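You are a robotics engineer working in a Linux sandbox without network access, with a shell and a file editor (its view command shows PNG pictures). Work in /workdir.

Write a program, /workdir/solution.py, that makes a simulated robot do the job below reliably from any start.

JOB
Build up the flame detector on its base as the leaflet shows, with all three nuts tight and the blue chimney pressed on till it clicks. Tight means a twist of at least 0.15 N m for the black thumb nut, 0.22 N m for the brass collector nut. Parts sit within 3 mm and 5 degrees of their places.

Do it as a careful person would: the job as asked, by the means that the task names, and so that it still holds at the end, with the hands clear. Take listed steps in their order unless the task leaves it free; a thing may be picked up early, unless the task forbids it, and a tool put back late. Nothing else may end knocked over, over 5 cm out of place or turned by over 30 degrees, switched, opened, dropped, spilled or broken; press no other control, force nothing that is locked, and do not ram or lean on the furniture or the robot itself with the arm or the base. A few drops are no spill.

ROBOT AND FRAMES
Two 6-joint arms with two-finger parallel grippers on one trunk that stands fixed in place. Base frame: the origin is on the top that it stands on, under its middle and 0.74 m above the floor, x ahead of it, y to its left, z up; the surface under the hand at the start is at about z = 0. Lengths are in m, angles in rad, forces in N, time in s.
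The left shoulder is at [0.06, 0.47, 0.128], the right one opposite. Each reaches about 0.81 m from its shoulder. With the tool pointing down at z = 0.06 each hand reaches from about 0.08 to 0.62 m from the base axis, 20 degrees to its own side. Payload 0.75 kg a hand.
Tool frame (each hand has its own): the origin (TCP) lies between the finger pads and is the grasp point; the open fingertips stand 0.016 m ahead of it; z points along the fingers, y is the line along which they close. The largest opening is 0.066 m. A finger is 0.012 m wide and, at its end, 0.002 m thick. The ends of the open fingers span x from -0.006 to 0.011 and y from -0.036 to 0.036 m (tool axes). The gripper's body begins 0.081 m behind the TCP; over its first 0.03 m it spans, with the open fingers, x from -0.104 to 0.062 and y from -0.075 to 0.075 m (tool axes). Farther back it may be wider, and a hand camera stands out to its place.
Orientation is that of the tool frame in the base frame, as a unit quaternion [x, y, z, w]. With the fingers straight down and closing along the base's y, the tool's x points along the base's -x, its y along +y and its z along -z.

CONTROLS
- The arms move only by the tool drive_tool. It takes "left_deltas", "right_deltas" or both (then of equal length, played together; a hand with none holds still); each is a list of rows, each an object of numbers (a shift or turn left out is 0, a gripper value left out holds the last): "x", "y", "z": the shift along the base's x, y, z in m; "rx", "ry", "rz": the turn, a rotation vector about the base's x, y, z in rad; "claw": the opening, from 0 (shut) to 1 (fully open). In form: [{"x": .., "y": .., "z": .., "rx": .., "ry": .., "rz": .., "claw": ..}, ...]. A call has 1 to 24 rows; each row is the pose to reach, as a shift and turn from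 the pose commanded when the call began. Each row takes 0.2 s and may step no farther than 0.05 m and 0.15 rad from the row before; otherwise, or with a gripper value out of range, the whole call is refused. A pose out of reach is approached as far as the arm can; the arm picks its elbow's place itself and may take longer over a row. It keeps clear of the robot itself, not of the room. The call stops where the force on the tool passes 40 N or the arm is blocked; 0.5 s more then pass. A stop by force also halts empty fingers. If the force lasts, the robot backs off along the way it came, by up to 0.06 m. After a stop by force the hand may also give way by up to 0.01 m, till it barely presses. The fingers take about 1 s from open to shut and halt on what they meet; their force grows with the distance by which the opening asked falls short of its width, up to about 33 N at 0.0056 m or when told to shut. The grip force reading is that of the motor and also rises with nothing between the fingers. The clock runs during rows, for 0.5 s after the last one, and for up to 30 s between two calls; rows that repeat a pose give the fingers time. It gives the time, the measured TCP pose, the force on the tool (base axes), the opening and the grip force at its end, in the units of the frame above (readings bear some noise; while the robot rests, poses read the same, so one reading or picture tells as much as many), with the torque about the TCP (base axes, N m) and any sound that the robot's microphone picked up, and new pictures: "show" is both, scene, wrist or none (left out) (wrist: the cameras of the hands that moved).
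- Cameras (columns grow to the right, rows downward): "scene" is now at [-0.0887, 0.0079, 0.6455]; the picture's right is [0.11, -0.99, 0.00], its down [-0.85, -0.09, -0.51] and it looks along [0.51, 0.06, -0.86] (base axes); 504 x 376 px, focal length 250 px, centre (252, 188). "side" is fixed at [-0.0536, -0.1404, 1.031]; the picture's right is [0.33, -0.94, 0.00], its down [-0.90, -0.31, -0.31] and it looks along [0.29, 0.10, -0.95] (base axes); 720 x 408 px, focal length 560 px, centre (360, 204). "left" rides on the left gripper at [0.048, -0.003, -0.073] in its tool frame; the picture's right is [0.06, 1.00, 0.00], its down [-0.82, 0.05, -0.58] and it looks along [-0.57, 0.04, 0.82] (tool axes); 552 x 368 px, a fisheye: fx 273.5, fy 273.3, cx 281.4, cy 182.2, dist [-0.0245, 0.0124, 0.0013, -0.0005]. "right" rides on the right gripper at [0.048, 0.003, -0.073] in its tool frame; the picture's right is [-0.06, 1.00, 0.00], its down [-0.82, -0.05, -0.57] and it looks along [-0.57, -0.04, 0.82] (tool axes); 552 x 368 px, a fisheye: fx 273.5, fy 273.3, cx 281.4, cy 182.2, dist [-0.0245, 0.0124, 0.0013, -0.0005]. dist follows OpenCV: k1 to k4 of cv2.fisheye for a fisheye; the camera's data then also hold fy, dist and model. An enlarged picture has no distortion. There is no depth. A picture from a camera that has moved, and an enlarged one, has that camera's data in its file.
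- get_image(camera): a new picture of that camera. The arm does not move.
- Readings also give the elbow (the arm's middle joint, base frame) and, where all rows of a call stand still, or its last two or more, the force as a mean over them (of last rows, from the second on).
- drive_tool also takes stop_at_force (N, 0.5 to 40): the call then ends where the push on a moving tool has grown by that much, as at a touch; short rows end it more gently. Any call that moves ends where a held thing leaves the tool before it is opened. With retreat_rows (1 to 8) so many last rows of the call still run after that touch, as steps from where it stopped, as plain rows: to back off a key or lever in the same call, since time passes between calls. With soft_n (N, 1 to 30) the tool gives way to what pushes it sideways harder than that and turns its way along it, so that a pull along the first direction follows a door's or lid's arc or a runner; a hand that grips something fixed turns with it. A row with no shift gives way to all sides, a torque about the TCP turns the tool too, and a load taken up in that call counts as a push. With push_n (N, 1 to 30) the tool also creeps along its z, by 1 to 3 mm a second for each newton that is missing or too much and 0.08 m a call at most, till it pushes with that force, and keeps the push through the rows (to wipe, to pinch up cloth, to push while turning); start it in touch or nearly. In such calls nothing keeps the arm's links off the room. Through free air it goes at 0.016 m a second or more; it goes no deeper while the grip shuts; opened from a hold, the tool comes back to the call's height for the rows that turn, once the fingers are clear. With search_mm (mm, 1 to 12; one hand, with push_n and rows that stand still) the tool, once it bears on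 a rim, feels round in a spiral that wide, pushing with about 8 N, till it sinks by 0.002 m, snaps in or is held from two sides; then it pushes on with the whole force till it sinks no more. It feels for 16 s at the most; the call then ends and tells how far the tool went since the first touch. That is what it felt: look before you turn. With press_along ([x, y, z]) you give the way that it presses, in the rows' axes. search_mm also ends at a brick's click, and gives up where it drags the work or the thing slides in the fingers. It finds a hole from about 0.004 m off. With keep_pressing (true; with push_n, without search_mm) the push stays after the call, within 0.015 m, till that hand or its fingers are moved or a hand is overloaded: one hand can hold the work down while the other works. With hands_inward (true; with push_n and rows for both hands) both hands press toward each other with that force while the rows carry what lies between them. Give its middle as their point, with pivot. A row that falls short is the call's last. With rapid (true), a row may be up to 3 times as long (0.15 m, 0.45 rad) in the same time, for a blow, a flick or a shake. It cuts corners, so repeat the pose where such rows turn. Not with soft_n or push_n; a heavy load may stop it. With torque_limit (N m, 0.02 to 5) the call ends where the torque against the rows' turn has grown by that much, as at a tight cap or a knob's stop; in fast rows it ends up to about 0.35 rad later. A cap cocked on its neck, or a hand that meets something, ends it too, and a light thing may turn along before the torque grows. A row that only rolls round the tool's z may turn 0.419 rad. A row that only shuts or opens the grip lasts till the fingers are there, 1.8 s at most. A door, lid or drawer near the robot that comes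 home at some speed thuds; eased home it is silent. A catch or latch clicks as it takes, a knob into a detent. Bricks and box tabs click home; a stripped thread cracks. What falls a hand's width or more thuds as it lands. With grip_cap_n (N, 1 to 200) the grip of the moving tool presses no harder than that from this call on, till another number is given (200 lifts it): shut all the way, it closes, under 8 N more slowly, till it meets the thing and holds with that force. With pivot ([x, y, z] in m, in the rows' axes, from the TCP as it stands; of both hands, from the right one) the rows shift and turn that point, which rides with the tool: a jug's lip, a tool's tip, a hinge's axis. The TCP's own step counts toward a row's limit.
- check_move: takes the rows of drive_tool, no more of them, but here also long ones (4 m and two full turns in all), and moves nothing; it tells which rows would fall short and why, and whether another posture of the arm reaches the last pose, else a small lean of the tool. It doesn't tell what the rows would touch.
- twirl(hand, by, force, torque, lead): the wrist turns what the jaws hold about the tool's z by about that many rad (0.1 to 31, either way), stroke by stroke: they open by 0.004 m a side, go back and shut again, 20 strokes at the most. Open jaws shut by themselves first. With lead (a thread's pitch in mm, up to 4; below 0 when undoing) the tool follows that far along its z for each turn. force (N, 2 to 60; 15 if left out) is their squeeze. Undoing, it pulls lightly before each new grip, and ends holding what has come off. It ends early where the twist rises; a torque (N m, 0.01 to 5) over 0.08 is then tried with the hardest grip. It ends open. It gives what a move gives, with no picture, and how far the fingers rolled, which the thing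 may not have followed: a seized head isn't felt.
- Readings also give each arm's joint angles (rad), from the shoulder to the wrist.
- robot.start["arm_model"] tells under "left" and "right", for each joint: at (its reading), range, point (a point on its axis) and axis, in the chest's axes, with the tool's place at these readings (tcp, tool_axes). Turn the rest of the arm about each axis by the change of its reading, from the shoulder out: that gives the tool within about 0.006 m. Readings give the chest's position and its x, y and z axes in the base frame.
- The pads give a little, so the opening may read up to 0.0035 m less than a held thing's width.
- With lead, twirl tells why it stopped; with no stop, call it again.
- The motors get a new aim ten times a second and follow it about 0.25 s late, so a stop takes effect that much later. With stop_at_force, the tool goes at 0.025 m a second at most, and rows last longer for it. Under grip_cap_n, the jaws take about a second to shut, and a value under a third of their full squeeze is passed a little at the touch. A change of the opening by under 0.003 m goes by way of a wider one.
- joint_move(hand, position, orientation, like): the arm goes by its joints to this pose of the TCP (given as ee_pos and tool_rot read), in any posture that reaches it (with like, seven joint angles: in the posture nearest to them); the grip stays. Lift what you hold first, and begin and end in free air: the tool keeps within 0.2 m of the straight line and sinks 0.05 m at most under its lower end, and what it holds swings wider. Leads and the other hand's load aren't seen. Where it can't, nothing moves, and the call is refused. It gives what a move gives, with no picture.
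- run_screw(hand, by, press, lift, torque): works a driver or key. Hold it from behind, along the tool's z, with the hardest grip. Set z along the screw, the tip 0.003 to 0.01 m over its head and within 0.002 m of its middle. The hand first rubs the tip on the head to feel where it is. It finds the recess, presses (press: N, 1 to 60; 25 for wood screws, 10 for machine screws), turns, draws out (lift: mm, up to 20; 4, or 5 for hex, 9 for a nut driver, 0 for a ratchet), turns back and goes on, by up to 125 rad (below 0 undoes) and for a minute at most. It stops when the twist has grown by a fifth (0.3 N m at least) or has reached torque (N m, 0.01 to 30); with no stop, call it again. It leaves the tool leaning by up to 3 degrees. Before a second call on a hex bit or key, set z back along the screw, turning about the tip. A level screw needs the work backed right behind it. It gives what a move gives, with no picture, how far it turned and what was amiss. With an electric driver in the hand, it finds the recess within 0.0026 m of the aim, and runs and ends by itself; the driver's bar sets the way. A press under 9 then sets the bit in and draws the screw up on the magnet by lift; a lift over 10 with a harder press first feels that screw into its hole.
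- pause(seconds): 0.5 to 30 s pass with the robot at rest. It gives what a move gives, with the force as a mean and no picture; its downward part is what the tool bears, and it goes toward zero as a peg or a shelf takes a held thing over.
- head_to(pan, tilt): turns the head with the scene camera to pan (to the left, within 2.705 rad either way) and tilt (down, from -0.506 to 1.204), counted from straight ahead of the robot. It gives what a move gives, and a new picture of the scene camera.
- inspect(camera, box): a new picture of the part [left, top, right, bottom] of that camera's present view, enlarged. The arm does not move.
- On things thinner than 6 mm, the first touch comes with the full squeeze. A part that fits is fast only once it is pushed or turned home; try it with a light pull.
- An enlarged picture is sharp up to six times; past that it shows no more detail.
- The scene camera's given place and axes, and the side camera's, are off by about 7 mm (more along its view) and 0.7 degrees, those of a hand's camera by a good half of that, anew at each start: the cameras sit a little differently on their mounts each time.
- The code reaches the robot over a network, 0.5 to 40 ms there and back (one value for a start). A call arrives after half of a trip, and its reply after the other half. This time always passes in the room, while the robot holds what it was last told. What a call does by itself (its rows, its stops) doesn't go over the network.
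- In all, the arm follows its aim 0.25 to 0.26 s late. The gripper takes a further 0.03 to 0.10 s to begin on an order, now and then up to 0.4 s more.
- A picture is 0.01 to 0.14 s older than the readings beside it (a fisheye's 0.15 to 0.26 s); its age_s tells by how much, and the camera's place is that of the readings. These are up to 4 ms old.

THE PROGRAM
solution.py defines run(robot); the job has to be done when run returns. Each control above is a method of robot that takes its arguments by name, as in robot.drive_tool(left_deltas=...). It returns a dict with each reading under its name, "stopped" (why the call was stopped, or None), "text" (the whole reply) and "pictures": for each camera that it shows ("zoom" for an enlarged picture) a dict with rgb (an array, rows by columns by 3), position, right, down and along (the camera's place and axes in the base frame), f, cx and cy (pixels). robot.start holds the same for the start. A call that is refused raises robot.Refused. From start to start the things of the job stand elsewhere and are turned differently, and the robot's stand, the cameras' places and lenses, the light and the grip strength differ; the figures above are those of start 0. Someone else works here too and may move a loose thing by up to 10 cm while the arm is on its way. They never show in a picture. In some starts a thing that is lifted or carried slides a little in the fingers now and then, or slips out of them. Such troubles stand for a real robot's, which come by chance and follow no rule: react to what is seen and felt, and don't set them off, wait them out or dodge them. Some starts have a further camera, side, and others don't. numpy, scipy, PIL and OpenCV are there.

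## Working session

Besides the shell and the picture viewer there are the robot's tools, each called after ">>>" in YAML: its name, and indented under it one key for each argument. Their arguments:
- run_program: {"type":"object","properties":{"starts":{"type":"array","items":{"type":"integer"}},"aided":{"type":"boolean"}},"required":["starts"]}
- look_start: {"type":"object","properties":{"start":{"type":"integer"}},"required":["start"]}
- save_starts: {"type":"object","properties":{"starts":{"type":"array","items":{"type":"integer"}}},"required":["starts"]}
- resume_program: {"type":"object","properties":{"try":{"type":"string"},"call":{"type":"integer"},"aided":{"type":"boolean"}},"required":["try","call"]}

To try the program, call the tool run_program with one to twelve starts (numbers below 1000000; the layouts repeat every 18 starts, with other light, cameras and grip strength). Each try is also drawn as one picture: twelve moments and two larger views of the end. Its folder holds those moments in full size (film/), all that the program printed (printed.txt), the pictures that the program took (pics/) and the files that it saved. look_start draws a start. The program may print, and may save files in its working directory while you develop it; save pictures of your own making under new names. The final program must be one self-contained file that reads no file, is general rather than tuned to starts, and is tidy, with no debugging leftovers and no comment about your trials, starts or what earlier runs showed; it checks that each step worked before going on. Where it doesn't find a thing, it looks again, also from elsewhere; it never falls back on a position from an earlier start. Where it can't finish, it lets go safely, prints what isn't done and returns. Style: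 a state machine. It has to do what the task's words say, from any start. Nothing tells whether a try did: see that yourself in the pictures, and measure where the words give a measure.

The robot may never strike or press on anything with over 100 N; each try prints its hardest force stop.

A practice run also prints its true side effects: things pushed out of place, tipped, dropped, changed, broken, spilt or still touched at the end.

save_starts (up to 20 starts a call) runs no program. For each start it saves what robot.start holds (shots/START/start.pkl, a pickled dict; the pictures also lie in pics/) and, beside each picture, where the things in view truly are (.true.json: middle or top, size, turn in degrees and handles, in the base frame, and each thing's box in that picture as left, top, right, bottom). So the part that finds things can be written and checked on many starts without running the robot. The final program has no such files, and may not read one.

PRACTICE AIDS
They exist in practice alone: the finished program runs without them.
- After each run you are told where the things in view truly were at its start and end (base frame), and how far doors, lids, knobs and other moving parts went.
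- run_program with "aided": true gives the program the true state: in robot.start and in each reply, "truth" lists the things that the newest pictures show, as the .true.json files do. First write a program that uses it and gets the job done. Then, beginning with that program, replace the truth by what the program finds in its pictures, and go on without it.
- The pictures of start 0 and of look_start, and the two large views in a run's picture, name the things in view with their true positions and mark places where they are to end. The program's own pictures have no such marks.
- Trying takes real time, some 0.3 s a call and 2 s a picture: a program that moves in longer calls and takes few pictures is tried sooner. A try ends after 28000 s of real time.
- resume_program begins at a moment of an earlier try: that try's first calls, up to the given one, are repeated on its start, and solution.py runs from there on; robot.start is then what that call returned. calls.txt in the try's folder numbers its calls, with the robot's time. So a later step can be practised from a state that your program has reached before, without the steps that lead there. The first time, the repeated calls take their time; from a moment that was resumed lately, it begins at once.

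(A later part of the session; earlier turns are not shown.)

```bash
        watching = [self.other.look(apply(inv(self.link), points), 9 * MM) for points in shots]
        return own, [view.placed(self.link @ view.T) for view in watching]

    def find_assembly(self, view, screens):
        body, T = self.world.assembly(), self.world.base
        found = best([fit([view], body, T, ABOUT_THERE, screens), locate(view, body, [T], 8 * MM, ABOUT_THERE, screens, 1)])
        if found.support < 0.45:
            guesses = [T @ pose(R=about_z(a)) for a in np.arange(-12, 13, 4) * DEG]
            found = best([found, locate(view, body, guesses, 0.025, Belief(5 * MM, 3 * DEG), screens, 1)])
        return found

    def align(self, own, watching, poses):
        """Finds the assembly, behind the step's part at these poses, in both hands' views. Gives the watching views
        with their camera moved so that the two agree."""
        screens = [self.arm.hand()] + [(self.step.kind.body, T) for T in poses]
        mine, watched = self.find_assembly(own[0], screens), self.find_assembly(watching[0], screens)
        if mine.support < SEEN:
            raise Setback("the hand's camera does not find the assembly")
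        self.base = mine.T
        if watched.support < SEEN:
            return []
        self.link = mine.T @ inv(watched.T) @ self.link
        return [view.placed(mine.T @ inv(watched.T) @ view.T) for view in watching]

    def refine(self, own, watching, T, belief, shifts=(np.zeros(3),)):
        """Fits the assembly and the step's part in all views at once, starting with the base shifted in these ways."""
        bodies, fits = (self.world.assembly(), self.step.kind.body), []
        for number, shift in enumerate(shifts):
            base, moved = shifted(self.base, shift), [view.placed(shifted(view.T, shift)) for view in watching]
            found = fit_pair(own, moved, bodies, [base, T, base], [ABOUT_THERE, belief, ABOUT_THERE], [self.arm.hand()],
                             (10, 6, 4, 3, 2, 2))
            fits.append((found[2].support + 0.02 * (number == 0), found))
        base, part, _ = max(fits, key=lambda pair: pair[0])[1]
        self.base, self.world.base = base.T, levelled(base.T, BASE_FEET)
        return part

    def observe_held(self):
        """Both cameras see the held part over the assembly. A wide part hides much of it from the hand's own camera,
        so the watching camera also has a say in where the base is."""
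        arm, step, kind = self.arm, self.step, self.step.kind
        if not self.holding():
            raise Setback("the part slipped out of the fingers")
        T, belief, shifts = arm.tool @ self.held, self.held_belief(), [np.zeros(3)]
        own, watching = self.take_views(np.vstack([apply(T, kind.points), self.target(step.entry - 4 * MM)[:3, 3]]))
        found = self.find_held(own[-1], T)
        T = found.T if found.support > SEEN else T
        watching = self.align(own, watching, [T])
        screens = [arm.hand(), (self.world.assembly(), self.base)]
        if kind.keyed:
            shifts += [(T - seen)[:3, 3] for view in watching for _, seen in slide(view, kind.body, T, 12 * MM, screens)]
        else:
            ray = unit(T[:3, 3] - own[0].eye)
            T = best(fit(own[-1:] + watching[-1:], kind.body, shifted(T, ray * along), belief, screens, (6, 4, 3, 2), T)
                     for along in np.array([0, -1.5, 1.5, -3, 3]) * MM).T
        found = self.refine(own, watching, T, belief, shifts)
        if found.support < LIKELY:
            raise Setback(f"the {kind.name} is not to be seen in the fingers")
        self.held = inv(arm.tool) @ found.T

    def observe_placed(self):
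        """Both cameras look for the step's part at its seat or above it. Gives its pose, if it is there."""
        step, kind = self.step, self.step.kind
        ends = [self.world.base @ step.raised(z) for z in (step.seat[2, 3], min(step.entry, step.let_go + 6 * MM))]
        own, watching = self.take_views(np.vstack([apply(T, kind.points) for T in ends]))
        watching = self.align(own, watching, ends)
        close, screens = own[-1:] + watching[-1:], [self.arm.hand(), (self.world.assembly(), self.base)]
        belief = Belief(np.array([1.5, 1.5, 2]) * MM, np.array([3, 3, 5]) * DEG, point=kind.middle)
        guesses = [self.target(z) for z in np.arange(step.seat[2, 3], step.entry + 2 * MM, 3 * MM)]
        guesses = guesses if kind.keyed else [U for T in guesses for U in kind.spins(T)]
        guesses.sort(key=lambda T: -sum(score for view in close for score, _ in slide(view, kind.body, T, 1.5 * MM, screens)))
        found = best(fit(close, kind.body, T, belief, screens, (12, 8, 6, 4, 3, 2)) for T in guesses[:4])
        if found.support > LIKELY:
            found = self.refine(own, watching, found.T, belief)
        return found.T if shows(own[-1], kind, found, screens) and found.support > 1.2 * SEEN else None

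    def target(self, z):
        """The pose of the step's part at this height over its mate."""
        step = self.step
        aside = self.world.fitted[step.mate].T[:3, 3] * [1, 1, 0] if step.mate is not None else 0
        return self.base @ shifted(step.raised(z), aside)

    def seated(self, T):
        return inv(self.base) @ T

    def aside(self, T):
        """How far a part, posed on the base, is from the line down to its seat; a wide part, at its farther end."""
        ends = grid([0], [-0.048, 0.048] if self.step.kind.keyed else [0], [0])
        return np.linalg.norm((apply(T, ends) - apply(self.seated(self.target(0)), ends))[:, :2], axis=1).max()

    def in_place(self, T):
        """The likeliest pose on the base of a fitted part that was seen at this one: the fits leave it little play."""
        seat = self.seated(self.target(self.step.seat[2, 3]))
        shift, turn = np.clip(0.6 * (T - seat)[:3, 3] * [1, 1, 0], -0.5 * MM, 0.5 * MM), heading(T[:3, 0])
        return pose(seat[:3, 3] + shift * (not self.step.twist), about_z(0.6 * turn if self.step.kind.keyed else turn))


def run(robot):
    Job(robot).run()
EOF
python3 - <<'EOF'
p='/workdir/src/e_plan.py'; s=open(p).read()
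s=s.replace("        return min(options, key=lambda pair: pair[0])\n\n    def viewpoint","        return min(options, key=lambda pair: pair[0])[1]\n\n    def viewpoint")
open(p,'w').write(s)
EOF
python3 -c "exec(open('/workdir/dev/lib.py').read())"; python3 -m pyflakes /tmp/SRC.py 2>&1 | head
```

```text
python3.13: No module named pyflakes
```

```bash
cd /workdir && ls && ls dev src && wc -l src/*.py dev/*.py && cat dev/build.sh && cat dev/hooks.py && cat dev/record.py
```

```text
__pycache__
dev
mont.py
pics
runs
shots
solution.py
src
start0
dev:
again.py
aided.py
armerr.py
armerr2.py
armerr3.py
bad.awk
band.py
base_fits.pkl
build.sh
data.py
dimfit.py
e1.py
e2.py
e3.py
e4.py
e5.py
e5lib.py
e6.py
e7.py
hooks.py
lag.py
lagfit.py
lib.py
m_all.py
m_base.py
m_base2.py
m_finger.py
m_finger2.py
m_jet.py
m_jet2.py
m_parts.py
obs.py
record.py
replay.py
resume.py
scenes.py
sol010.py
t_lying.py
t_obs.py
t_plan.py
t_scene.py
xlib.py

src:
a_geometry.py
b_parts.py
c_vision.py
d_arm.py
e_plan.py
f_scene.py
g_job.py
   294 src/a_geometry.py
   151 src/b_parts.py
   282 src/c_vision.py
   224 src/d_arm.py
   337 src/e_plan.py
   196 src/f_scene.py
   579 src/g_job.py
    22 dev/again.py
    31 dev/aided.py
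    28 dev/armerr.py
    11 dev/armerr2.py
    40 dev/armerr3.py
    19 dev/band.py
    21 dev/data.py
    46 dev/dimfit.py
    39 dev/e1.py
    36 dev/e2.py
    38 dev/e3.py
    79 dev/e4.py
   134 dev/e5.py
   110 dev/e5lib.py
    23 dev/e6.py
    70 dev/e7.py
    84 dev/hooks.py
    20 dev/lag.py
    35 dev/lagfit.py
    29 dev/lib.py
    34 dev/m_all.py
    16 dev/m_base.py
    24 dev/m_base2.py
    27 dev/m_finger.py
    43 dev/m_finger2.py
    32 dev/m_jet.py
    20 dev/m_jet2.py
    50 dev/m_parts.py
    35 dev/obs.py
    26 dev/record.py
    33 dev/replay.py
     9 dev/resume.py
    16 dev/scenes.py
  1801 dev/sol010.py
    21 dev/t_lying.py
    30 dev/t_obs.py
    19 dev/t_plan.py
    25 dev/t_scene.py
    55 dev/xlib.py
  5294 total
#!/bin/bash
# build.sh [extras...] : src + extras + trace hooks + recorder
cd /workdir; cat src/[a-g]_*.py "$@" dev/hooks.py dev/record.py > solution.py; python3 -m py_compile solution.py && wc -l solution.py


# ---- dev only: trace ----
np.set_printoptions(precision=1,suppress=True,linewidth=250)
_trace=open('trace.txt','w'); _job=[None]
def _n(): return len(_job[0].arm.robot.log)-1
def _say(*a): print(_n(),*a,file=_trace,flush=True)
def _draw(view,items,name,screens=()):
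    im=view.rgb[:,:,::-1].copy()
    for body,T in items:
        _,px,n=outline(view,body,T,screens,step=5)
        if len(px)==0: continue
        off,cl=nearest_edges(view,px,n,2)
        for p,o,c in zip(px,off,cl): cv2.circle(im,(int(p[0]*16),int(p[1]*16)),12,(0,255,0) if c>0.4 and abs(o)<1 else (0,0,255),-1,cv2.LINE_AA,4)
    return im
def _save(name,ims): cv2.imwrite('%04d_%s.jpg'%(_n(),name),np.hstack([cv2.resize(i,(440,440),interpolation=cv2.INTER_AREA) for i in ims]),[1,85])
def _true(j,name,near):
    for n,kw,r in j.arm.robot.log[::-1]:
        T=[t for t in r.get('truth') or [] if t['name']==name]
        if T:
            t=min(T,key=lambda t:length(np.array(t['centre'])-near)); return np.array(t['centre']),t['yaw'],t['tilt']
        if 'truth' not in r and n=='drive_tool': return None
def _tr(j,near=None):
    t=_true(j,j.step.kind.name,j.arm.tool[:3,3] if near is None else near); b=_true(j,'detector base',0)
    if t is None or b is None: return ''
    return 'TRUE %s yaw %d tilt %d base %s %d'%((t[0]-b[0]*[1,1,0])/MM-[0,0,4]-j.step.kind.middle[2]/MM*Z,t[1],t[2],b[0][:2]/MM,b[1])
def _wrap(cls,name,after,before=None):
    f=getattr(cls,name)
    def g(self,*a,**k):
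        pre=before(self,*a,**k) if before else None
        r=f(self,*a,**k); after(self,r,pre,*a,**k); return r
    g.__name__=name; setattr(cls,name,g)
def _pp(T): return 'p %s tilt %.1f'%(T[:3,3]/MM,angle(T[:3,2],Z)/DEG)
def _t(j): return [r['t'] for n,k,r in j.arm.robot.log if 't' in r][-1]
_wrap(Job,'__init__',lambda j,r,p,robot:_job.__setitem__(0,j))
for _s in('survey','calibrate','choose','pick','carry','insert','set_down','check','screw','press','recover','finish','give_up'):
    _wrap(Job,_s,lambda *a:None,lambda j,_s=_s:_say('==',_s.upper(),len(j.world.fitted),j.arm.side,'t',_t(j)))
_wrap(Job,'solve_offsets',lambda j,r,p,s,b:len(s) in(4,8) and _say('offsets',j.arms[0].offsets/DEG,j.arms[1].offsets/DEG,'base',j.world.base[:2,3]/MM,round(heading(j.world.base[:3,0])/DEG,1)))
_last={}
_locate=locate
def locate(view,body,guesses,radius,belief,screens=(),*a,**k):
    f=_locate(view,body,guesses,radius,belief,screens,*a,**k); _last['loc']=(view,body,f,screens); return f
def _examined(j,r,T,rough):
    v,b,f,sc=_last['loc']; _save('exam',[_draw(v,[(b,f.T)],'',sc)]); m=apply(f.T,j.thing.kind.middle); t=_true(j,j.thing.kind.name,m)
    _say('exam',j.thing.kind.name,'%.2f'%f.support,'mid',m/MM,'tilt %.0f'%(angle(f.T[:3,2],Z)/DEG),'moved',(m-apply(T,j.thing.kind.middle))/MM,*(('err',(m-t[0])/MM,'tilt',t[2]) if t else ()))
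_wrap(Job,'examine',_examined,lambda j,rough:j.thing.T)
def _planned(p,r,t0,step,thing):
    g=r[1]
    _say('plan %.1f'%r[0],*((g.arm.side,'lean %.0f'%(angle(g.held[:3,2],-Z)/DEG),'tool',g.tool(thing.T)[:3,2].round(2).tolist(),'open %.0f'%(g.opening/MM)) if g else ()),'cpu %.1f'%(_time.process_time()-t0))
_wrap(Planner,'plan',_planned,lambda *a:_time.process_time())
def _held(j): return 'held %s axis %s'%(apply(j.held,j.thing.kind.waist)/MM,j.held[:2,2]/DEG)
def _carried(j,r,h):
    v,b,f,sc=_last['loc']; _save('held',[_draw(v,[(b,j.arm.tool@j.held)],'',sc)]); _say('in hand %.2f'%f.support,_held(j),'change',gap(h,j.held)[:3]/MM,gap(h,j.held)[3:]/DEG,'w %.1f'%(j.arm.opening/MM))
_wrap(Job,'carry',_carried,lambda j:j.held)
_wrap(Job,'take_views',lambda j,r,p,f:_last.update(views=r,sup=[]))
_wrap(Job,'find_assembly',lambda j,r,p,*a:_last['sup'].append(round(float(r.support),2)))
_wrap(Job,'triangulate',lambda j,r,p,v,f,*a:_last['sup'].append((round(float(f.support),2),round(float(r.support),2))))
def _shot(j,name,T):
    (w0,c0),(w1,c1)=_last['views']; A=(j.world.assembly(),j.base); P=(j.step.kind.body,T); h=j.arm.hand(); ims=[]
    for v in([w0,w1] if c0 is w0 else [w0,c0,w1,c1]):
        im=_draw(v,[A],'',[h,P]); keep=v.rgb; v.rgb=im[:,:,::-1]; ims.append(_draw(v,[P],'',[h,A])); v.rgb=keep
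    _save(name,ims)
def _observed(j,r,h):
    T=j.arm.tool@j.held; _shot(j,'obs',T); _say('obs',_last['sup'],_pp(j.seated(T)),'change',gap(h,j.held)[:3]/MM,gap(h,j.held)[3:]/DEG,_tr(j))
_wrap(Job,'observe_held',_observed,lambda j:j.held)
def _placed(j,r,p):
    _shot(j,'placed',r.T); _say('placed',_last['sup'],'%.2f'%r.support,_pp(j.seated(r.T)),_tr(j,j.target(j.step.seat[2,3])[:3,3]))
_wrap(Job,'observe_placed',_placed)
def _settled(a,r,n,goal,within,tries,straight=0,point=np.zeros(3)):
    _say('  settle calls',_n()-n,'miss',(apply(goal,point)-apply(a.tool,point))/MM,gap(a.tool,goal)[3:]/DEG)
_wrap(Arm,'settle',_settled,lambda *a,**k:_n())
def _extra(r): return [l[:90] for l in r['text'].split('\n') if l.strip() and not l.startswith(('left_','right_','chest','head','t:','left joints','right joints','stops so'))]
_wrap(Arm,'push',lambda a,r,T,shift,force:_say('  push',shift/MM,'went',gap(T,a.tool)[:3]/MM,'F',a.force,'w %.1f'%(a.opening/MM),_extra(r),_tr(_job[0])),lambda a,*x:a.tool)
def _rolled(j,r,p,axis,turn,opening,*a):
    if turn>0: _say('  roll M %.2f'%(j.arm.torque@-axis),'w %.1f'%(j.arm.opening/MM),'tcp',j.seated(j.arm.tool)[:3,3]/MM,'F',j.arm.force,_extra(j.arm.robot.log[-1][2]),_tr(j))
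_wrap(Job,'roll',_rolled)
def _tightened(j,r,n,axis,span):
    L=j.arm.robot.log[n+1:]; s=j.arm.side
    _say('  tighten rolled %.2f'%r,j.fast,'M',[round(float(np.array(x[2][s+'_ft_torque'])@-axis),2) for x in L],sum([_extra(x[2]) for x in L],[]),'grip',j.arm.squeeze,_tr(j))
_wrap(Job,'tighten',_tightened,lambda *a:_n())
_print=print
def print(*a,**k):
    if 'file' not in k and _job[0] is not None: _print(_n(),'##',*a,file=_trace,flush=True)
    if 'file' in k or 'is done' not in str(a[0]): _print(*a,**k)


# ---- dev only: log all calls ----
import pickle as _pickle, time as _time
class _Recorder:
    def __init__(s,robot):
        s._r=robot; s.start=robot.start; s.Refused=robot.Refused; s.log=[]; s._rec('start',{},robot.start)
    def _rec(s,name,kw,r):
        d={k:v for k,v in r.items() if k!='pictures'}
        d['pictures']={c:{a:b for a,b in p.items() if a!='rgb'} for c,p in r.get('pictures',{}).items()}
        s.log.append((name,kw,d))
    def __getattr__(s,name):
        def call(**kw):
            try: r=getattr(s._r,name)(**kw)
            except s.Refused as e:
                s.log.append((name,kw,{'refused':str(e),'pictures':{}})); print('  #%d REFUSED'%(len(s.log)-1),name,e); raise
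            s._rec(name,kw,r)
            if r.get('stopped') and 'stop_at_force' not in kw: _say('STOPPED',name,r['stopped'])
            return r
        return call
_run=run
def run(robot):
    rec=_Recorder(robot); t0=_time.time()
    try: _run(rec)
    finally:
        _pickle.dump(rec.log,open('log.pkl','wb')); print('calls',len(rec.log),'wall',round(_time.time()-t0),'cpu',round(_time.process_time()))
```

```bash
cd /workdir && cat src/a_geometry.py src/b_parts.py src/c_vision.py
```

```text
from copy import copy
from functools import lru_cache

import cv2
import numpy as np
from scipy.linalg import block_diag
from scipy.ndimage import median_filter
from scipy.optimize import least_squares
from scipy.spatial import ConvexHull
from scipy.spatial.transform import Rotation

MM = 0.001
DEG = np.pi / 180
X, Y, Z = np.eye(3)


# ---------------------------------------------------------------------------
# Poses (4 x 4 matrices)
# ---------------------------------------------------------------------------

def unit(v):
    return np.asarray(v, float) / (np.linalg.norm(v) + 1e-12)


def rot(vector):
    return Rotation.from_rotvec(np.array(vector, float)).as_matrix()


def rotvec(R):
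    return Rotation.from_matrix(R).as_rotvec()


def pose(p=(0, 0, 0), R=np.eye(3)):
    T = np.eye(4)
    T[:3, :3], T[:3, 3] = R, p
    return T


def inv(T):
    return pose(-T[:3, :3].T @ T[:3, 3], T[:3, :3].T)


def apply(T, points):
    return np.asarray(points, float) @ T[:3, :3].T + T[:3, 3]


def shifted(T, shift):
    return pose(T[:3, 3] + shift, T[:3, :3])


def nudged(T, step):
    """T shifted by step[:3] and turned about its own origin by step[3:]."""
    return pose(T[:3, 3] + step[:3], rot(step[3:]) @ T[:3, :3])


def gap(T, goal):
    """The step that takes T to goal."""
    return np.r_[goal[:3, 3] - T[:3, 3], rotvec(goal[:3, :3] @ T[:3, :3].T)]


def angle(a, b):
    return np.arctan2(np.linalg.norm(np.cross(a, b)), np.dot(a, b))


def swing(a, b):
    """The shortest rotation that turns direction a into direction b."""
    axis = np.cross(unit(a), unit(b))
    if np.linalg.norm(axis) < 1e-6:
        axis = np.cross(a, [0.6, 0.8, 0.01])
    return rot(unit(axis) * angle(a, b))


def wrap(a):
    return (a + np.pi) % (2 * np.pi) - np.pi


def heading(v):
    return np.arctan2(v[1], v[0])


def level(direction):
    return np.array([np.cos(direction), np.sin(direction), 0.0])


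def about_z(a):
    return np.array([[np.cos(a), -np.sin(a), 0], [np.sin(a), np.cos(a), 0], [0, 0, 1]])


def about_y(a):
    return np.array([[np.cos(a), 0, np.sin(a)], [0, 1, 0], [-np.sin(a), 0, np.cos(a)]])


def all_round(count):
    return np.arange(count) * 2 * np.pi / count


def grid(*axes):
    return np.stack(np.meshgrid(*axes), -1).reshape(-1, len(axes)).astype(float)


def length(v):
    return float(np.linalg.norm(v))


def levelled(T, z):
    return pose([T[0, 3], T[1, 3], z], about_z(heading(T[:3, 0])))


# ---------------------------------------------------------------------------
# Solids: each gives the edges that an eye would see, what it hides and how far points are from it
# ---------------------------------------------------------------------------

def segment(a, b, spacing):
    count = max(1, int(np.linalg.norm(b - a) / spacing))
    along = (np.arange(count)[:, None] + 0.5) / count
    return a + along * (b - a), np.tile(unit(b - a), (count, 1))


def circle(centre, radius, spacing):
    count = max(8, int(2 * np.pi * radius / spacing))
    a = (np.arange(count) + 0.5) * 2 * np.pi / count
    c, s, o = np.cos(a), np.sin(a), np.zeros(count)
    return centre + radius * np.c_[c, s, o], np.c_[-s, c, o]


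def joined(pieces):
    pieces = pieces or [(np.zeros((0, 3)), np.zeros((0, 3)))]
    return np.vstack([p for p, _ in pieces]), np.vstack([d for _, d in pieces])


class Turned:
    """A solid of revolution about z. The closed outline is given as (radius, z) in mm,
    anticlockwise; a third entry marks a corner that shows no edge."""

    def __init__(self, outline):
        self.outline = np.array([corner[:2] for corner in outline], float) * MM
        self.sharp = [len(corner) == 2 and corner[0] > 0 for corner in outline]
        radius, heights = self.outline[:, 0].max(), self.outline[:, 1]
        self.corners = grid([-radius, radius], [-radius, radius], [heights.min(), heights.max()])

    def edges(self, eye, spacing):
        pieces = [circle(z * Z, r, spacing) for (r, z), sharp in zip(self.outline, self.sharp) if sharp]
        reach, towards = np.hypot(eye[0], eye[1]), heading(eye)
        for (r0, z0), (r1, z1) in zip(self.outline, np.roll(self.outline, -1, 0)):
            if z1 - z0 < 1.5 * MM or min(r0, r1) == 0:
                continue
            radius_at_eye = r0 + (r1 - r0) * (eye[2] - z0) / (z1 - z0)
            if abs(radius_at_eye) < reach:
                for side in (-1, 1):
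                    out = level(towards + side * np.arccos(radius_at_eye / reach))
                    pieces.append(segment(r0 * out + z0 * Z, r1 * out + z1 * Z, spacing))
        return joined(pieces)

    def hides(self, points, eye):
        ray = eye - points
        ray /= np.linalg.norm(ray, axis=1)[:, None]
        ray[:, 2] += 1e-9
        (r0, z0), (r1, z1) = self.outline.T, np.roll(self.outline, -1, 0).T
        px, py, pz, dx, dy, dz = [v[:, None] for v in (*points.T, *ray.T)]
        flat, near = np.abs(z1 - z0) < 1e-7, 0.35 * MM
        t = (z0[flat] - pz) / dz
        r = np.hypot(px + t * dx, py + t * dy)
        hit = ((t > near) & (r > np.minimum(r0, r1)[flat]) & (r < np.maximum(r0, r1)[flat])).any(1)
        r0, z0, r1, z1 = r0[~flat], z0[~flat], r1[~flat], z1[~flat]
        slope = (r1 - r0) / (z1 - z0)
        here = r0 + slope * (pz - z0)
        a = dx ** 2 + dy ** 2 - (slope * dz) ** 2 + 1e-12
        b = px * dx + py * dy - here * slope * dz
        disc = b ** 2 - a * (px ** 2 + py ** 2 - here ** 2)
        for side in (-1, 1):
            t = (-b + side * np.sqrt(np.maximum(disc, 0))) / a
            z = pz + t * dz
            hit |= ((disc > 1e-12) & (t > near) & (z > np.minimum(z0, z1)) & (z < np.maximum(z0, z1))).any(1)
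        return hit

    def distance(self, points):
        (r0, z0), (r1, z1) = self.outline.T, np.roll(self.outline, -1, 0).T
        rising = z1 > z0
        out = np.hypot(points[:, :1], points[:, 1:2]) - np.maximum(r0, r1)[rising]
        beyond = np.maximum(z0[rising] - points[:, 2:], points[:, 2:] - z1[rising])
        return (np.hypot(out.clip(0), beyond.clip(0)) + np.maximum(out, beyond).clip(None, 0)).min(1)


class Convex:
    """A solid bounded by planes: normals . x <= limits."""

    def crossed(self, points, rays, shrink):
        speed = rays @ self.normals.T + 1e-15
        t = (self.limits - shrink - points @ self.normals.T) / speed
        return np.where(speed < 0, t, 0).max(1).clip(0) < np.where(speed > 0, t, 1).min(1).clip(None, 1)

    def distance(self, points):
        return (points @ self.normals.T - self.limits).max(1)


class Prism(Convex):
    """A convex polygon (anticlockwise, mm) drawn out along z, with through holes (x, y, radius)."""

    def __init__(self, corners, bottom, top, holes=(), foot_shows=True):
        self.plan = np.array(corners, float) * MM
        self.bottom, self.top, self.foot_shows = bottom * MM, top * MM, foot_shows
        self.corners = np.array([(*corner, z) for corner in self.plan for z in (self.bottom, self.top)])
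        self.holes = np.array(holes, float).reshape(-1, 3) * MM
        side = np.roll(self.plan, -1, 0) - self.plan
        out = np.c_[side[:, 1], -side[:, 0], np.zeros(len(side))] / np.linalg.norm(side, axis=1)[:, None]
        self.normals = np.vstack([out, Z, -Z])
        self.limits = np.r_[(out[:, :2] * self.plan).sum(1), self.top, -self.bottom]

    def edges(self, eye, spacing):
        pieces = []
        for a, b in zip(self.plan, np.roll(self.plan, -1, 0)):
            pieces.append(segment(np.r_[a, self.top], np.r_[b, self.top], spacing))
            if self.foot_shows or eye[2] < self.bottom:
                pieces.append(segment(np.r_[a, self.bottom], np.r_[b, self.bottom], spacing))
            if self.top - self.bottom > 3 * MM:
                pieces.append(segment(np.r_[a, self.bottom], np.r_[a, self.top], spacing))
        face = self.top if eye[2] > self.top else self.bottom
        pieces += [circle(np.array([x, y, face]), r, spacing / 2) for x, y, r in self.holes]
        return joined(pieces)

    def hides(self, points, eye):
        ray = eye - points
        hit = self.crossed(points, ray, 0.05 * MM)
        ends = [points[:, :2] + ray[:, :2] * np.maximum((z - points[:, 2:]) / (ray[:, 2:] + 1e-12), 0)
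                for z in (self.bottom, self.top)]
        for x, y, r in self.holes:
            hit &= np.maximum(*[np.hypot(e[:, 0] - x, e[:, 1] - y) for e in ends]) > r + 0.02 * MM
        return hit


class Hull(Convex):
    """The convex hull of corners (mm), with the edges between the given pairs of them."""

    def __init__(self, corners, pairs=()):
        self.corners, self.pairs = np.array(corners, float) * MM, pairs
        faces = ConvexHull(self.corners).equations
        self.normals, self.limits = faces[:, :3], -faces[:, 3]

    def edges(self, eye, spacing):
        return joined([segment(self.corners[a], self.corners[b], spacing) for a, b in self.pairs])

    def hides(self, points, eye):
        return self.crossed(points, eye - points, 0.2 * MM)


def rectangle(x0, x1, y0, y1):
    return [(x0, y0), (x1, y0), (x1, y1), (x0, y1)]


def hexagon(radius):
    return [radius * level(k * np.pi / 3)[:2] for k in range(6)]


def cylinder(radius, bottom, top):
    return Turned([(0, bottom), (radius, bottom), (radius, top), (0, top)])


class Body:
    """Solids that move together, each with its pose in the body's frame."""

    def __init__(self, *members):
        self.members = [m if isinstance(m, tuple) else (m, np.eye(4)) for m in members]
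        self.corners = np.vstack([apply(T, solid.corners) for solid, T in self.members])

    def edges(self, eye, spacing):
        pieces = []
        for solid, T in self.members:
            points, directions = solid.edges(apply(inv(T), eye), spacing)
            pieces.append((apply(T, points), directions @ T[:3, :3].T))
        return joined(pieces)

    def hides(self, points, eye):
        hit = np.zeros(len(points), bool)
        for solid, T in self.members:
            back = inv(T)
            hit |= solid.hides(apply(back, points), apply(back, eye))
        return hit

    def distance(self, points):
        return np.min([solid.distance(apply(inv(T), points)) for solid, T in self.members], axis=0)


class Screen:
    """A solid that hides what lies behind it but whose own edges are not used."""

    def __init__(self, solid):
        self.hides, self.distance, self.corners = solid.hides, solid.distance, solid.corners

    def edges(self, eye, spacing):
        return joined([])


def at(x=0.0, y=0.0, z=0.0, R=np.eye(3)):
    return pose(np.array([x, y, z]) * MM, R)


# ---------------------------------------------------------------------------
# The things of the job (mm; each stands on its origin with z up, as it is fitted)
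# ---------------------------------------------------------------------------

STUDS = [(8, -48), (8, 48)]
STUD_HOLES = [(x, y, 3.75) for x, y in STUDS]
STUD = Turned([(0, 40), (3, 40), (3, 55), (2, 56), (0, 56)])
GAS_FITTING = Screen(Prism(rectangle(-43, -20, -6, 6), 16, 30))
BASE = Body(Prism(rectangle(-45, 45, -80, 80), 0, 10), Prism(rectangle(-25, 25, -60, 60), 10, 40),
            Turned([(3.3, 40, 0), (8, 40), (8, 47.6), (7.6, 48), (4.3, 48), (3.3, 47)]),
            *[(STUD, at(x, y)) for x, y in STUDS], (GAS_FITTING, at(0, 28)), (GAS_FITTING, at(0, -28)))
BASE_FEET = 4 * MM

BOARD = Prism(rectangle(-80, 80, -110, 110), 0, 10)
HOUSING_BOARD = Body(BOARD, (cylinder(8, 10, 25), at(0, -75)), Screen(Prism(rectangle(-54, -18, -12, 88), 10, 18)))
COLLECTOR_BOARD = Body(BOARD, (cylinder(11, 10, 32), at(42, 69)))
BOARD_RIM = Body(*[Prism(rectangle(*span), 0, 10) for span in (
    (-80, -79, -110, 110), (79, 80, -110, 110), (-80, 80, -110, -109), (-80, 80, 109, 110))])
BOARD_LABEL = Prism(rectangle(-79, -61, -80, 48), 9, 10)

POLE = Body(cylinder(55, 0, 6), cylinder(44, 0, 30), (cylinder(28, 0, 560), at(R=about_y(-15 * DEG))))
FOOT_PLATE = [107 * level(a + np.pi / 8)[:2] for a in all_round(8)]
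ARM_FOOT = Body(Prism(FOOT_PLATE, 0, 7), Turned([(0, 7), (80, 7), (80, 17), (60, 30), (60, 170), (0, 170)]),
                Prism(rectangle(-260, -60, -62, 62), 0, 60))


# Colours, as ranges of the logarithms of brightness (against the picture's usual), of red to green and of green to blue.
RED = (-9, 9), (0.4, 9), (-9, 9)
YELLOW = (-9, 9), (-9, 0.4), (0.35, 9)
BLUE = (-9, 9), (-9, -0.2), (-9, -0.28)
BLACK = (-9, -0.2), (-0.25, 0.35), (-0.25, 0.35)
WHITE = (0.22, 9), (-0.15, 0.15), (-0.2, 0.2)
STEEL = (-9, 9), (-0.3, 0.3), (-0.3, 0.3)


class Kind:
    """A sort of part. The fingers take it where it is width wide, at the height grip_at, with their tips one of the
    depths past that point and the point this far aside of the tool's axis. Flats are the headings of its flat sides."""

    def __init__(self, name, colour, body, width, grip_at, depths, aside=2, flats=(), keyed=False, two_ended=False):
        self.name, self.colour, self.body = name, colour, body
        self.flats, self.keyed, self.two_ended = np.array(flats), keyed, two_ended
        self.width, self.aside, self.depths = width * MM, aside * MM, np.array(depths) * MM
        self.waist = grip_at * MM * Z
        self.points = body.edges(-np.ones(3), 4 * MM)[0]
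        low, high = self.points.min(0), self.points.max(0)
        self.middle, self.radius = (low + high) / 2, length(high - low) / 2
        self.end_over_end = pose(2 * self.middle[2] * Z, np.diag([1.0, -1.0, -1.0]))

    def off_flat(self, direction):
        """The turn from this heading to the nearest flat side."""
        return min(wrap(self.flats - direction), key=abs, default=0.0)

    def upright(self, T):
        """The same pose, with the upper end of a two-ended part called its top."""
        return T @ self.end_over_end if self.two_ended and T[2, 2] < -0.3 else T

    def spins(self, T):
        """The pose turned about the part's axis in the ways that look nearly, but not quite, the same."""
        turns = (0, 180) if self.keyed else (0, -10, 10, -20, 20, 30) if len(self.flats) else (0,)
        return [T @ pose(R=about_z(turn * DEG)) for turn in turns]

    def posed(self, middle, tilt, direction, spin=0.0):
        """The pose with its middle here and its axis tilted towards the direction."""
        R = about_z(direction) @ about_y(tilt) @ about_z(spin)
        return pose(middle - R @ self.middle, R)

    def ways_to_lie(self, middle, count):
        """Poses in which the part may have come to rest: on an end, on its side, or leaning on an edge."""
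        if self.keyed:
            return [self.posed(middle, tilt, direction) for direction in all_round(3 * count)
                    for tilt in ((0,) if self.two_ended else (0, 105 * DEG, -105 * DEG))]
        ends = [self.posed(middle, tilt, 0) for tilt in ((0,) if self.two_ended else (0, np.pi))]
        tilts = (40, 90) if self.two_ended else (25, 55, 82, 98)
        return [U for T in ends for U in self.spins(T)] + [
            self.posed(middle, tilt * DEG, direction, np.pi / 2) for tilt in tilts for direction in all_round(count)]
< truncated lines 373-413 >
..., clicks=False):
        self.kind, self.mate, self.twist, self.clicks = kind, mate, twist, clicks
        self.seat, self.let_go, self.entry, self.clear = at(*place, seat), let_go * MM, entry * MM, max(clear, entry) * MM

    def raised(self, z):
        return pose([*self.seat[:2, 3], z])


STEPS = [Step(JET, 28, 29, 48),
         Step(GASKET, 40, 45, 56, clear=68),
         Step(HOUSING, 42, 42, 56, clear=68),
         Step(THUMB_NUT, 47.5, 54, 56, place=STUDS[0], twist=0.15),
         Step(THUMB_NUT, 47.5, 54, 56, place=STUDS[1], twist=0.15),
         Step(INSULATOR, 90, 91, 94, mate=2),
         Step(TUBE, 64.5, 65, 102, mate=5),
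         Step(INSULATOR, 104, 105, 129.5, mate=6),
         Step(BRASS_NUT, 86, 90, 99.5, clear=129.5, mate=2, twist=0.22),
         Step(CHIMNEY, 120, 121, 129.5, mate=6, clicks=True)]


class Thing:
    """A part and where it is; one that is caught on the assembly need not lie on anything."""

    def __init__(self, kind, T, caught=False):
        self.kind, self.T, self.caught = kind, T, caught

    @property
    def middle(self):
        return apply(self.T, self.kind.middle)

    @property
    def points(self):
        return apply(self.T, self.kind.points)


# ---------------------------------------------------------------------------
# Fitting solids to the edges in a picture
# ---------------------------------------------------------------------------

FAINT, SHARP = 0.07, 0.12
EDGE_NOISE = 1.5


def camera_pose(picture):
    axes = np.column_stack([picture["right"], picture["down"], picture["along"]])
    return pose(picture["position"], Rotation.from_matrix(axes).as_matrix())


class View:
    """An enlarged (pinhole) picture with the pose of its camera."""

    def __init__(self, picture, T):
        self.T, self.f, self.rgb = T, picture["f"], picture["rgb"]
        self.centre = np.array([picture["cx"], picture["cy"]]) - 0.5
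        self.size = np.array(self.rgb.shape[1::-1])
        self.light = np.log(self.rgb.astype(np.float32) + 30)
        self.cache = {}

    def placed(self, T):
        """The same picture with its camera at another pose."""
        view = copy(self)
        view.T = T
        return view

    @property
    def eye(self):
        return self.T[:3, 3]

    def project(self, points):
        local = apply(inv(self.T), points)
        return self.centre + self.f * local[..., :2] / np.maximum(local[..., 2:], 1e-3)

    def ray(self, pixel):
        return self.T[:3, :3] @ np.r_[(np.asarray(pixel) - self.centre) / self.f, 1]

    def depth(self, point):
        return (point - self.eye) @ self.T[:3, 2]

    def on_level(self, pixel, z):
        ray = self.ray(pixel)
        return self.eye + ray * (z - self.eye[2]) / ray[2]

    def coloured(self, colour):
        """Where the picture has this colour."""
        if "tones" not in self.cache:
            red, green, blue = cv2.split(cv2.blur(self.light, (3, 3)))
            brightness = (red + green + blue) / 3
            self.cache["tones"] = np.dstack([brightness - np.median(brightness), red - green, green - blue])
        return cv2.inRange(self.cache["tones"], *np.transpose(colour).astype(float)) > 0

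    def covered(self, body, T, grow=0):
        """Where the body stands in the picture, grown by so many pixels."""
        eye, mask = apply(inv(T), self.eye), np.zeros(self.size[::-1], np.uint8)
        pixels = self.project(apply(T, body.corners))
        low, high = np.clip([pixels.min(0) - 3, pixels.max(0) + 3], 0, self.size).astype(int)
        if (high - low).min() > 2:
            count = np.minimum((high - low) // 2, 110)
            spots = grid(*[low[k] - 0.5 + (np.arange(count[k]) + 0.5) * (high - low)[k] / count[k] for k in (0, 1)])
            rays = np.c_[(spots - self.centre) / self.f, np.ones(len(spots))]
            hit = body.hides(apply(inv(T) @ self.T, 1.2 * rays), eye).reshape(count[::-1])
            mask[low[1]:high[1], low[0]:high[0]] = cv2.resize(hit.astype(np.uint8), tuple(high - low))
        return cv2.dilate(mask, np.ones((2 * grow + 1,) * 2)) > 0

    def slopes(self, blur):
        """Brightness slopes along columns and rows, scaled so that a step reads as its height."""
        if blur not in self.cache:
            soft = cv2.GaussianBlur(self.light, (0, 0), blur)
            scale = np.hypot(blur, 1.0) * 2.5 / 8
            self.cache[blur] = [cv2.Sobel(soft, cv2.CV_32F, *d, scale=scale) for d in ((1, 0), (0, 1))]
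        return self.cache[blur]

    def sharp(self):
        gx, gy = self.slopes(0.8)
        return (gx * gx + gy * gy).mean(2) > SHARP ** 2

    def directions(self, shrink):
        """Edge directions as doubled angles, near unit length on any clear edge."""
        if ("directions", shrink) not in self.cache:
            gx, gy = self.slopes(max(0.8, 0.45 * shrink))
            field = np.dstack([(gx * gx - gy * gy).mean(2), (2 * gx * gy).mean(2)])
            field /= (gx * gx + gy * gy).mean(2)[..., None] + FAINT ** 2
            if shrink > 1:
                rows, columns = self.size[::-1] // shrink * shrink
                field = cv2.resize(field[:rows, :columns], None, fx=1 / shrink, fy=1 / shrink,
                                   interpolation=cv2.INTER_AREA)
            self.cache["directions", shrink] = field
        return self.cache["directions", shrink]


def outline(view, body, T, screens=(), step=5.0, clip=True):
    """The body's visible edge points: their places, pixels and normals in the picture."""
    eye = apply(inv(T), view.eye)
    points, directions = body.edges(eye, step * max(view.depth(T[:3, 3]), 0.03) / view.f)
    seen = ~body.hides(points, eye)
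    points, directions = apply(T, points[seen]), directions[seen] @ T[:3, :3].T
    pixels = view.project(points)
    along = view.project(points + 1e-5 * directions) - pixels
    stretch = np.linalg.norm(along, axis=1)
    seen = stretch > 0.15 * 1e-5 * view.f / view.depth(T[:3, 3])
    if clip:
        seen &= ((pixels > 2) & (pixels < view.size - 3)).all(1)
    for other, U in screens:
        back = inv(U)
        seen &= ~other.hides(apply(back, points), apply(back, view.eye))
    normals = np.c_[along[:, 1], -along[:, 0]][seen] / stretch[seen, None]
    return points[seen], pixels[seen], normals


def sample(image, pixels):
    pixels = pixels.astype(np.float32)
    return cv2.remap(image, pixels[..., 0], pixels[..., 1], cv2.INTER_LINEAR, borderMode=cv2.BORDER_REPLICATE)


def nearest_edges(view, pixels, normals, reach):
    """Along each normal, the offset (px) of the most likely edge, and how clear it is (0 to 1)."""
    stride = 0.5 if reach <= 3 else 1.0
    offsets = np.arange(-reach - stride, reach + 1.5 * stride, stride)
    spots = pixels[:, None] + offsets[None, :, None] * normals[:, None]
    gx, gy = [sample(g, spots) for g in view.slopes(0.8 if reach <= 4 else 1.5)]
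    nx, ny = normals[:, None, None, 0], normals[:, None, None, 1]
    across, along = ((gx * nx + gy * ny) ** 2).mean(2), ((gy * nx - gx * ny) ** 2).mean(2)
    clear = np.maximum(across - 3 * along, 0) / (across + FAINT ** 2)
    height = np.sqrt(across)
    before, middle, after = height[:, :-2], height[:, 1:-1], height[:, 2:]
    merit = ((middle >= before) & (middle > after)) * clear[:, 1:-1] * middle ** 0.25
    merit *= np.exp(-0.5 * (offsets[1:-1] / (0.6 * reach)) ** 2)
    pick = np.arange(len(pixels)), merit.argmax(1)
    bend = np.minimum(before[pick] - 2 * middle[pick] + after[pick], -1e-6)
    offset = offsets[1:-1][pick[1]] + stride * np.clip(0.5 * (before[pick] - after[pick]) / bend, -0.5, 0.5)
    return offset, clear[:, 1:-1][pick] * (merit[pick] > 0)


def pixel_shifts(view, points, normals):
    """How far each edge point's pixel moves along its normal as the point moves (px per m)."""
    local = apply(inv(view.T), points)
    slope = np.c_[normals, -(normals * local[:, :2]).sum(1) / local[:, 2]] * (view.f / local[:, 2:])
    return slope @ view.T[:3, :3].T


class Fit:
    """A pose and the share of the body's outline that was found there."""

    def __init__(self, T, support=0.0):
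        self.T, self.support = T, support


class Belief:
    """How far a body may be from its expected pose: standard deviations, along these axes, of the place of one of
    its points and of its turn."""

    def __init__(self, shift, turn, axes=np.eye(3), point=np.zeros(3)):
        self.point = point
        self.scale = np.kron(np.eye(2), axes.T) / np.r_[np.broadcast_to(shift, 3), np.broadcast_to(turn, 3)][:, None]

    def stiffness(self, T):
        lever = np.block([[np.eye(3), np.cross(T[:3, :3] @ self.point, np.eye(3))], [np.zeros((3, 3)), np.eye(3)]])
        return lever.T @ self.scale.T @ self.scale @ lever


def edge_rows(view, body, T, screens, reach):
    """For the body's edge points: the places, how their pixels move with them, and the nearest edges."""
    points, pixels, normals = outline(view, body, T, screens)
    if not len(points):
        return points, points, np.zeros(0), np.zeros(0)
    return points, pixel_shifts(view, points, normals), *nearest_edges(view, pixels, normals, reach)


def moving(points, shifts, T):
    """How the pixels move with a step of this pose."""
    return np.c_[shifts, np.cross(points - T[:3, 3], shifts)]


def robust_step(J, offset, clear, stiffness, pull, reach):
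    """The step that best explains the offsets, and how well each edge point agrees with it."""
    step = np.zeros(len(pull))
    for scale in np.array([1, 0.5, 0.3, 0.3]) * reach:
        weight = clear / (1 + ((offset - J @ step) / scale) ** 2) ** 2 / (EDGE_NOISE * max(1, reach / 4)) ** 2
        step = np.linalg.solve(J.T @ (weight[:, None] * J) + stiffness, J.T @ (weight * offset) + pull)
    return step, clear * np.exp(-0.5 * (offset - J @ step) ** 2)


def fit(views, body, T, belief, screens=(), reaches=(10, 6, 4, 3, 2, 2), expected=None):
    """Draws the body's pose onto the edges in the views, held to the expected pose by the belief."""
    expected = T if expected is None else expected
    stiffness, support = belief.stiffness(expected), 0.0
    for reach in reaches:
        points, shifts, offset, clear = map(np.concatenate, zip(*[edge_rows(view, body, T, screens, reach)
                                                                  for view in views]))
        if len(points) < 12:
            return Fit(T)
        step, agreed = robust_step(moving(points, shifts, T), offset, clear, stiffness,
                                   stiffness @ gap(T, expected), reach)
        T, support = nudged(T, step), agreed.mean()
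    return Fit(T, support)


def fit_pair(own, watching, bodies, poses, beliefs, screens, reaches):
    """Fits two bodies at once in the views of two cameras. The third pose carries the watching camera, whose place is
    known only roughly. Gives a fit for each pose; the last one has the support of both bodies."""
    expected, mounts = poses, [inv(poses[2]) @ view.T for view in watching]
    stiffness = block_diag(*[belief.stiffness(T) for belief, T in zip(beliefs, expected)])
    for reach in reaches:
        rows = []
        for view in own + [view.placed(poses[2] @ mount) for view, mount in zip(watching, mounts)]:
            for k in (0, 1):
                points, shifts, offset, clear = edge_rows(view, bodies[k], poses[k],
                                                          [*screens, (bodies[1 - k], poses[1 - k])], reach)
                J = np.zeros((len(points), 18))
                J[:, 6 * k:6 * k + 6] = moving(points, shifts, poses[k])
                J[:, 12:] = -moving(points, shifts, poses[2]) * (view not in own)
                rows.append((J, offset, clear, np.full(len(points), k)))
        J, offset, clear, owner = map(np.concatenate, zip(*rows))
        step, agreed = robust_step(J, offset, clear, stiffness,
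                                   stiffness @ np.concatenate([gap(*pair) for pair in zip(poses, expected)]), reach)
        poses = [nudged(T, part) for T, part in zip(poses, step.reshape(3, 6))]
    return [Fit(T, agreed[which].sum() / max(which.sum(), 30)) for T, which in zip(poses, (owner == 0, owner == 1, owner >= 0))]


def firmness(view, body, T, screens=()):
    """The support that the body's outline has in its weakest direction: straight edges alone give little."""
    _, pixels, normals = outline(view, body, T, screens, 2.5)
    if len(pixels) < 12:
        return 0.0
    offset, clear = nearest_edges(view, pixels, normals, 2)
    facing = (normals @ np.array([level(a / 2)[:2] for a in all_round(8)]).T) ** 4
    return ((clear * np.exp(-0.5 * offset ** 2)) @ facing / (facing.sum(0) + 1)).min()


def best(fits):
    return max(fits, key=lambda found: found.support)


def slide(view, body, T, radius, screens=(), peaks=1):
    """Slides the body's outline over the picture, up to radius (m) sideways.
    Gives the best places as (score, pose)."""
    _, pixels, normals = outline(view, body, T, screens, clip=False)
    if len(pixels) < 12:
        return []
    depth = view.depth(T[:3, 3])
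    shrink = int(np.clip(np.ptp(pixels, axis=0).max() / 45, 1, 6))
    field = view.directions(shrink)
    reach = int(radius * view.f / depth / shrink) + 1
    cells = np.round((pixels + 0.5) / shrink - 0.5).astype(int)
    low, high = cells.min(0), cells.max(0) + 1
    if (high - low).max() > 600:
        return []
    stencil = np.zeros((*(high - low)[::-1], 2), np.float32)
    doubled = np.c_[normals[:, 0] ** 2 - normals[:, 1] ** 2, 2 * normals[:, 0] * normals[:, 1]]
    np.add.at(stencil, (cells[:, 1] - low[1], cells[:, 0] - low[0]), doubled / len(cells))
    window = cv2.warpAffine(field, np.c_[np.eye(2), reach - low], tuple(high - low + 2 * reach),
                            flags=cv2.INTER_NEAREST)
    scores = cv2.matchTemplate(window, stencil, cv2.TM_CCORR)
    found = []
    for _ in range(peaks):
        _, score, _, place = cv2.minMaxLoc(scores)
        cv2.circle(scores, place, max(3, int((high - low).min() / 5)), -1, -1)
        pixel = view.project(T[:3, 3]) + (np.array(place) - reach) * shrink
        ray, old = view.ray(pixel), T[:3, 3] - view.eye
        found.append((score, pose(view.eye + unit(ray) * np.linalg.norm(old), T[:3, :3])))
    return found


def locate(view, body, guesses, radius, belief, screens=(), peaks=2, keep=5, adjust=lambda T: T):
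    """Finds a body from rough guesses of its pose: slides each, then fits the best few."""
    hits = sorted((hit for T in guesses for hit in slide(view, body, T, radius, screens, peaks)),
                  key=lambda hit: -hit[0])
    fits = []
    for start in [adjust(T) for _, T in hits[:keep]]:
        rough = fit([view], body, start, belief, screens, (12, 8, 6, 4, 3))
        fits.append(fit([view], body, rough.T, belief, screens, (3, 2, 2), start))
    return best(fits + [Fit(guesses[0])])


def nearer_and_farther(view, T, shares=(0.93, 1.0, 1.07)):
    return [pose(view.eye + share * (T[:3, 3] - view.eye), T[:3, :3]) for share in shares]
```

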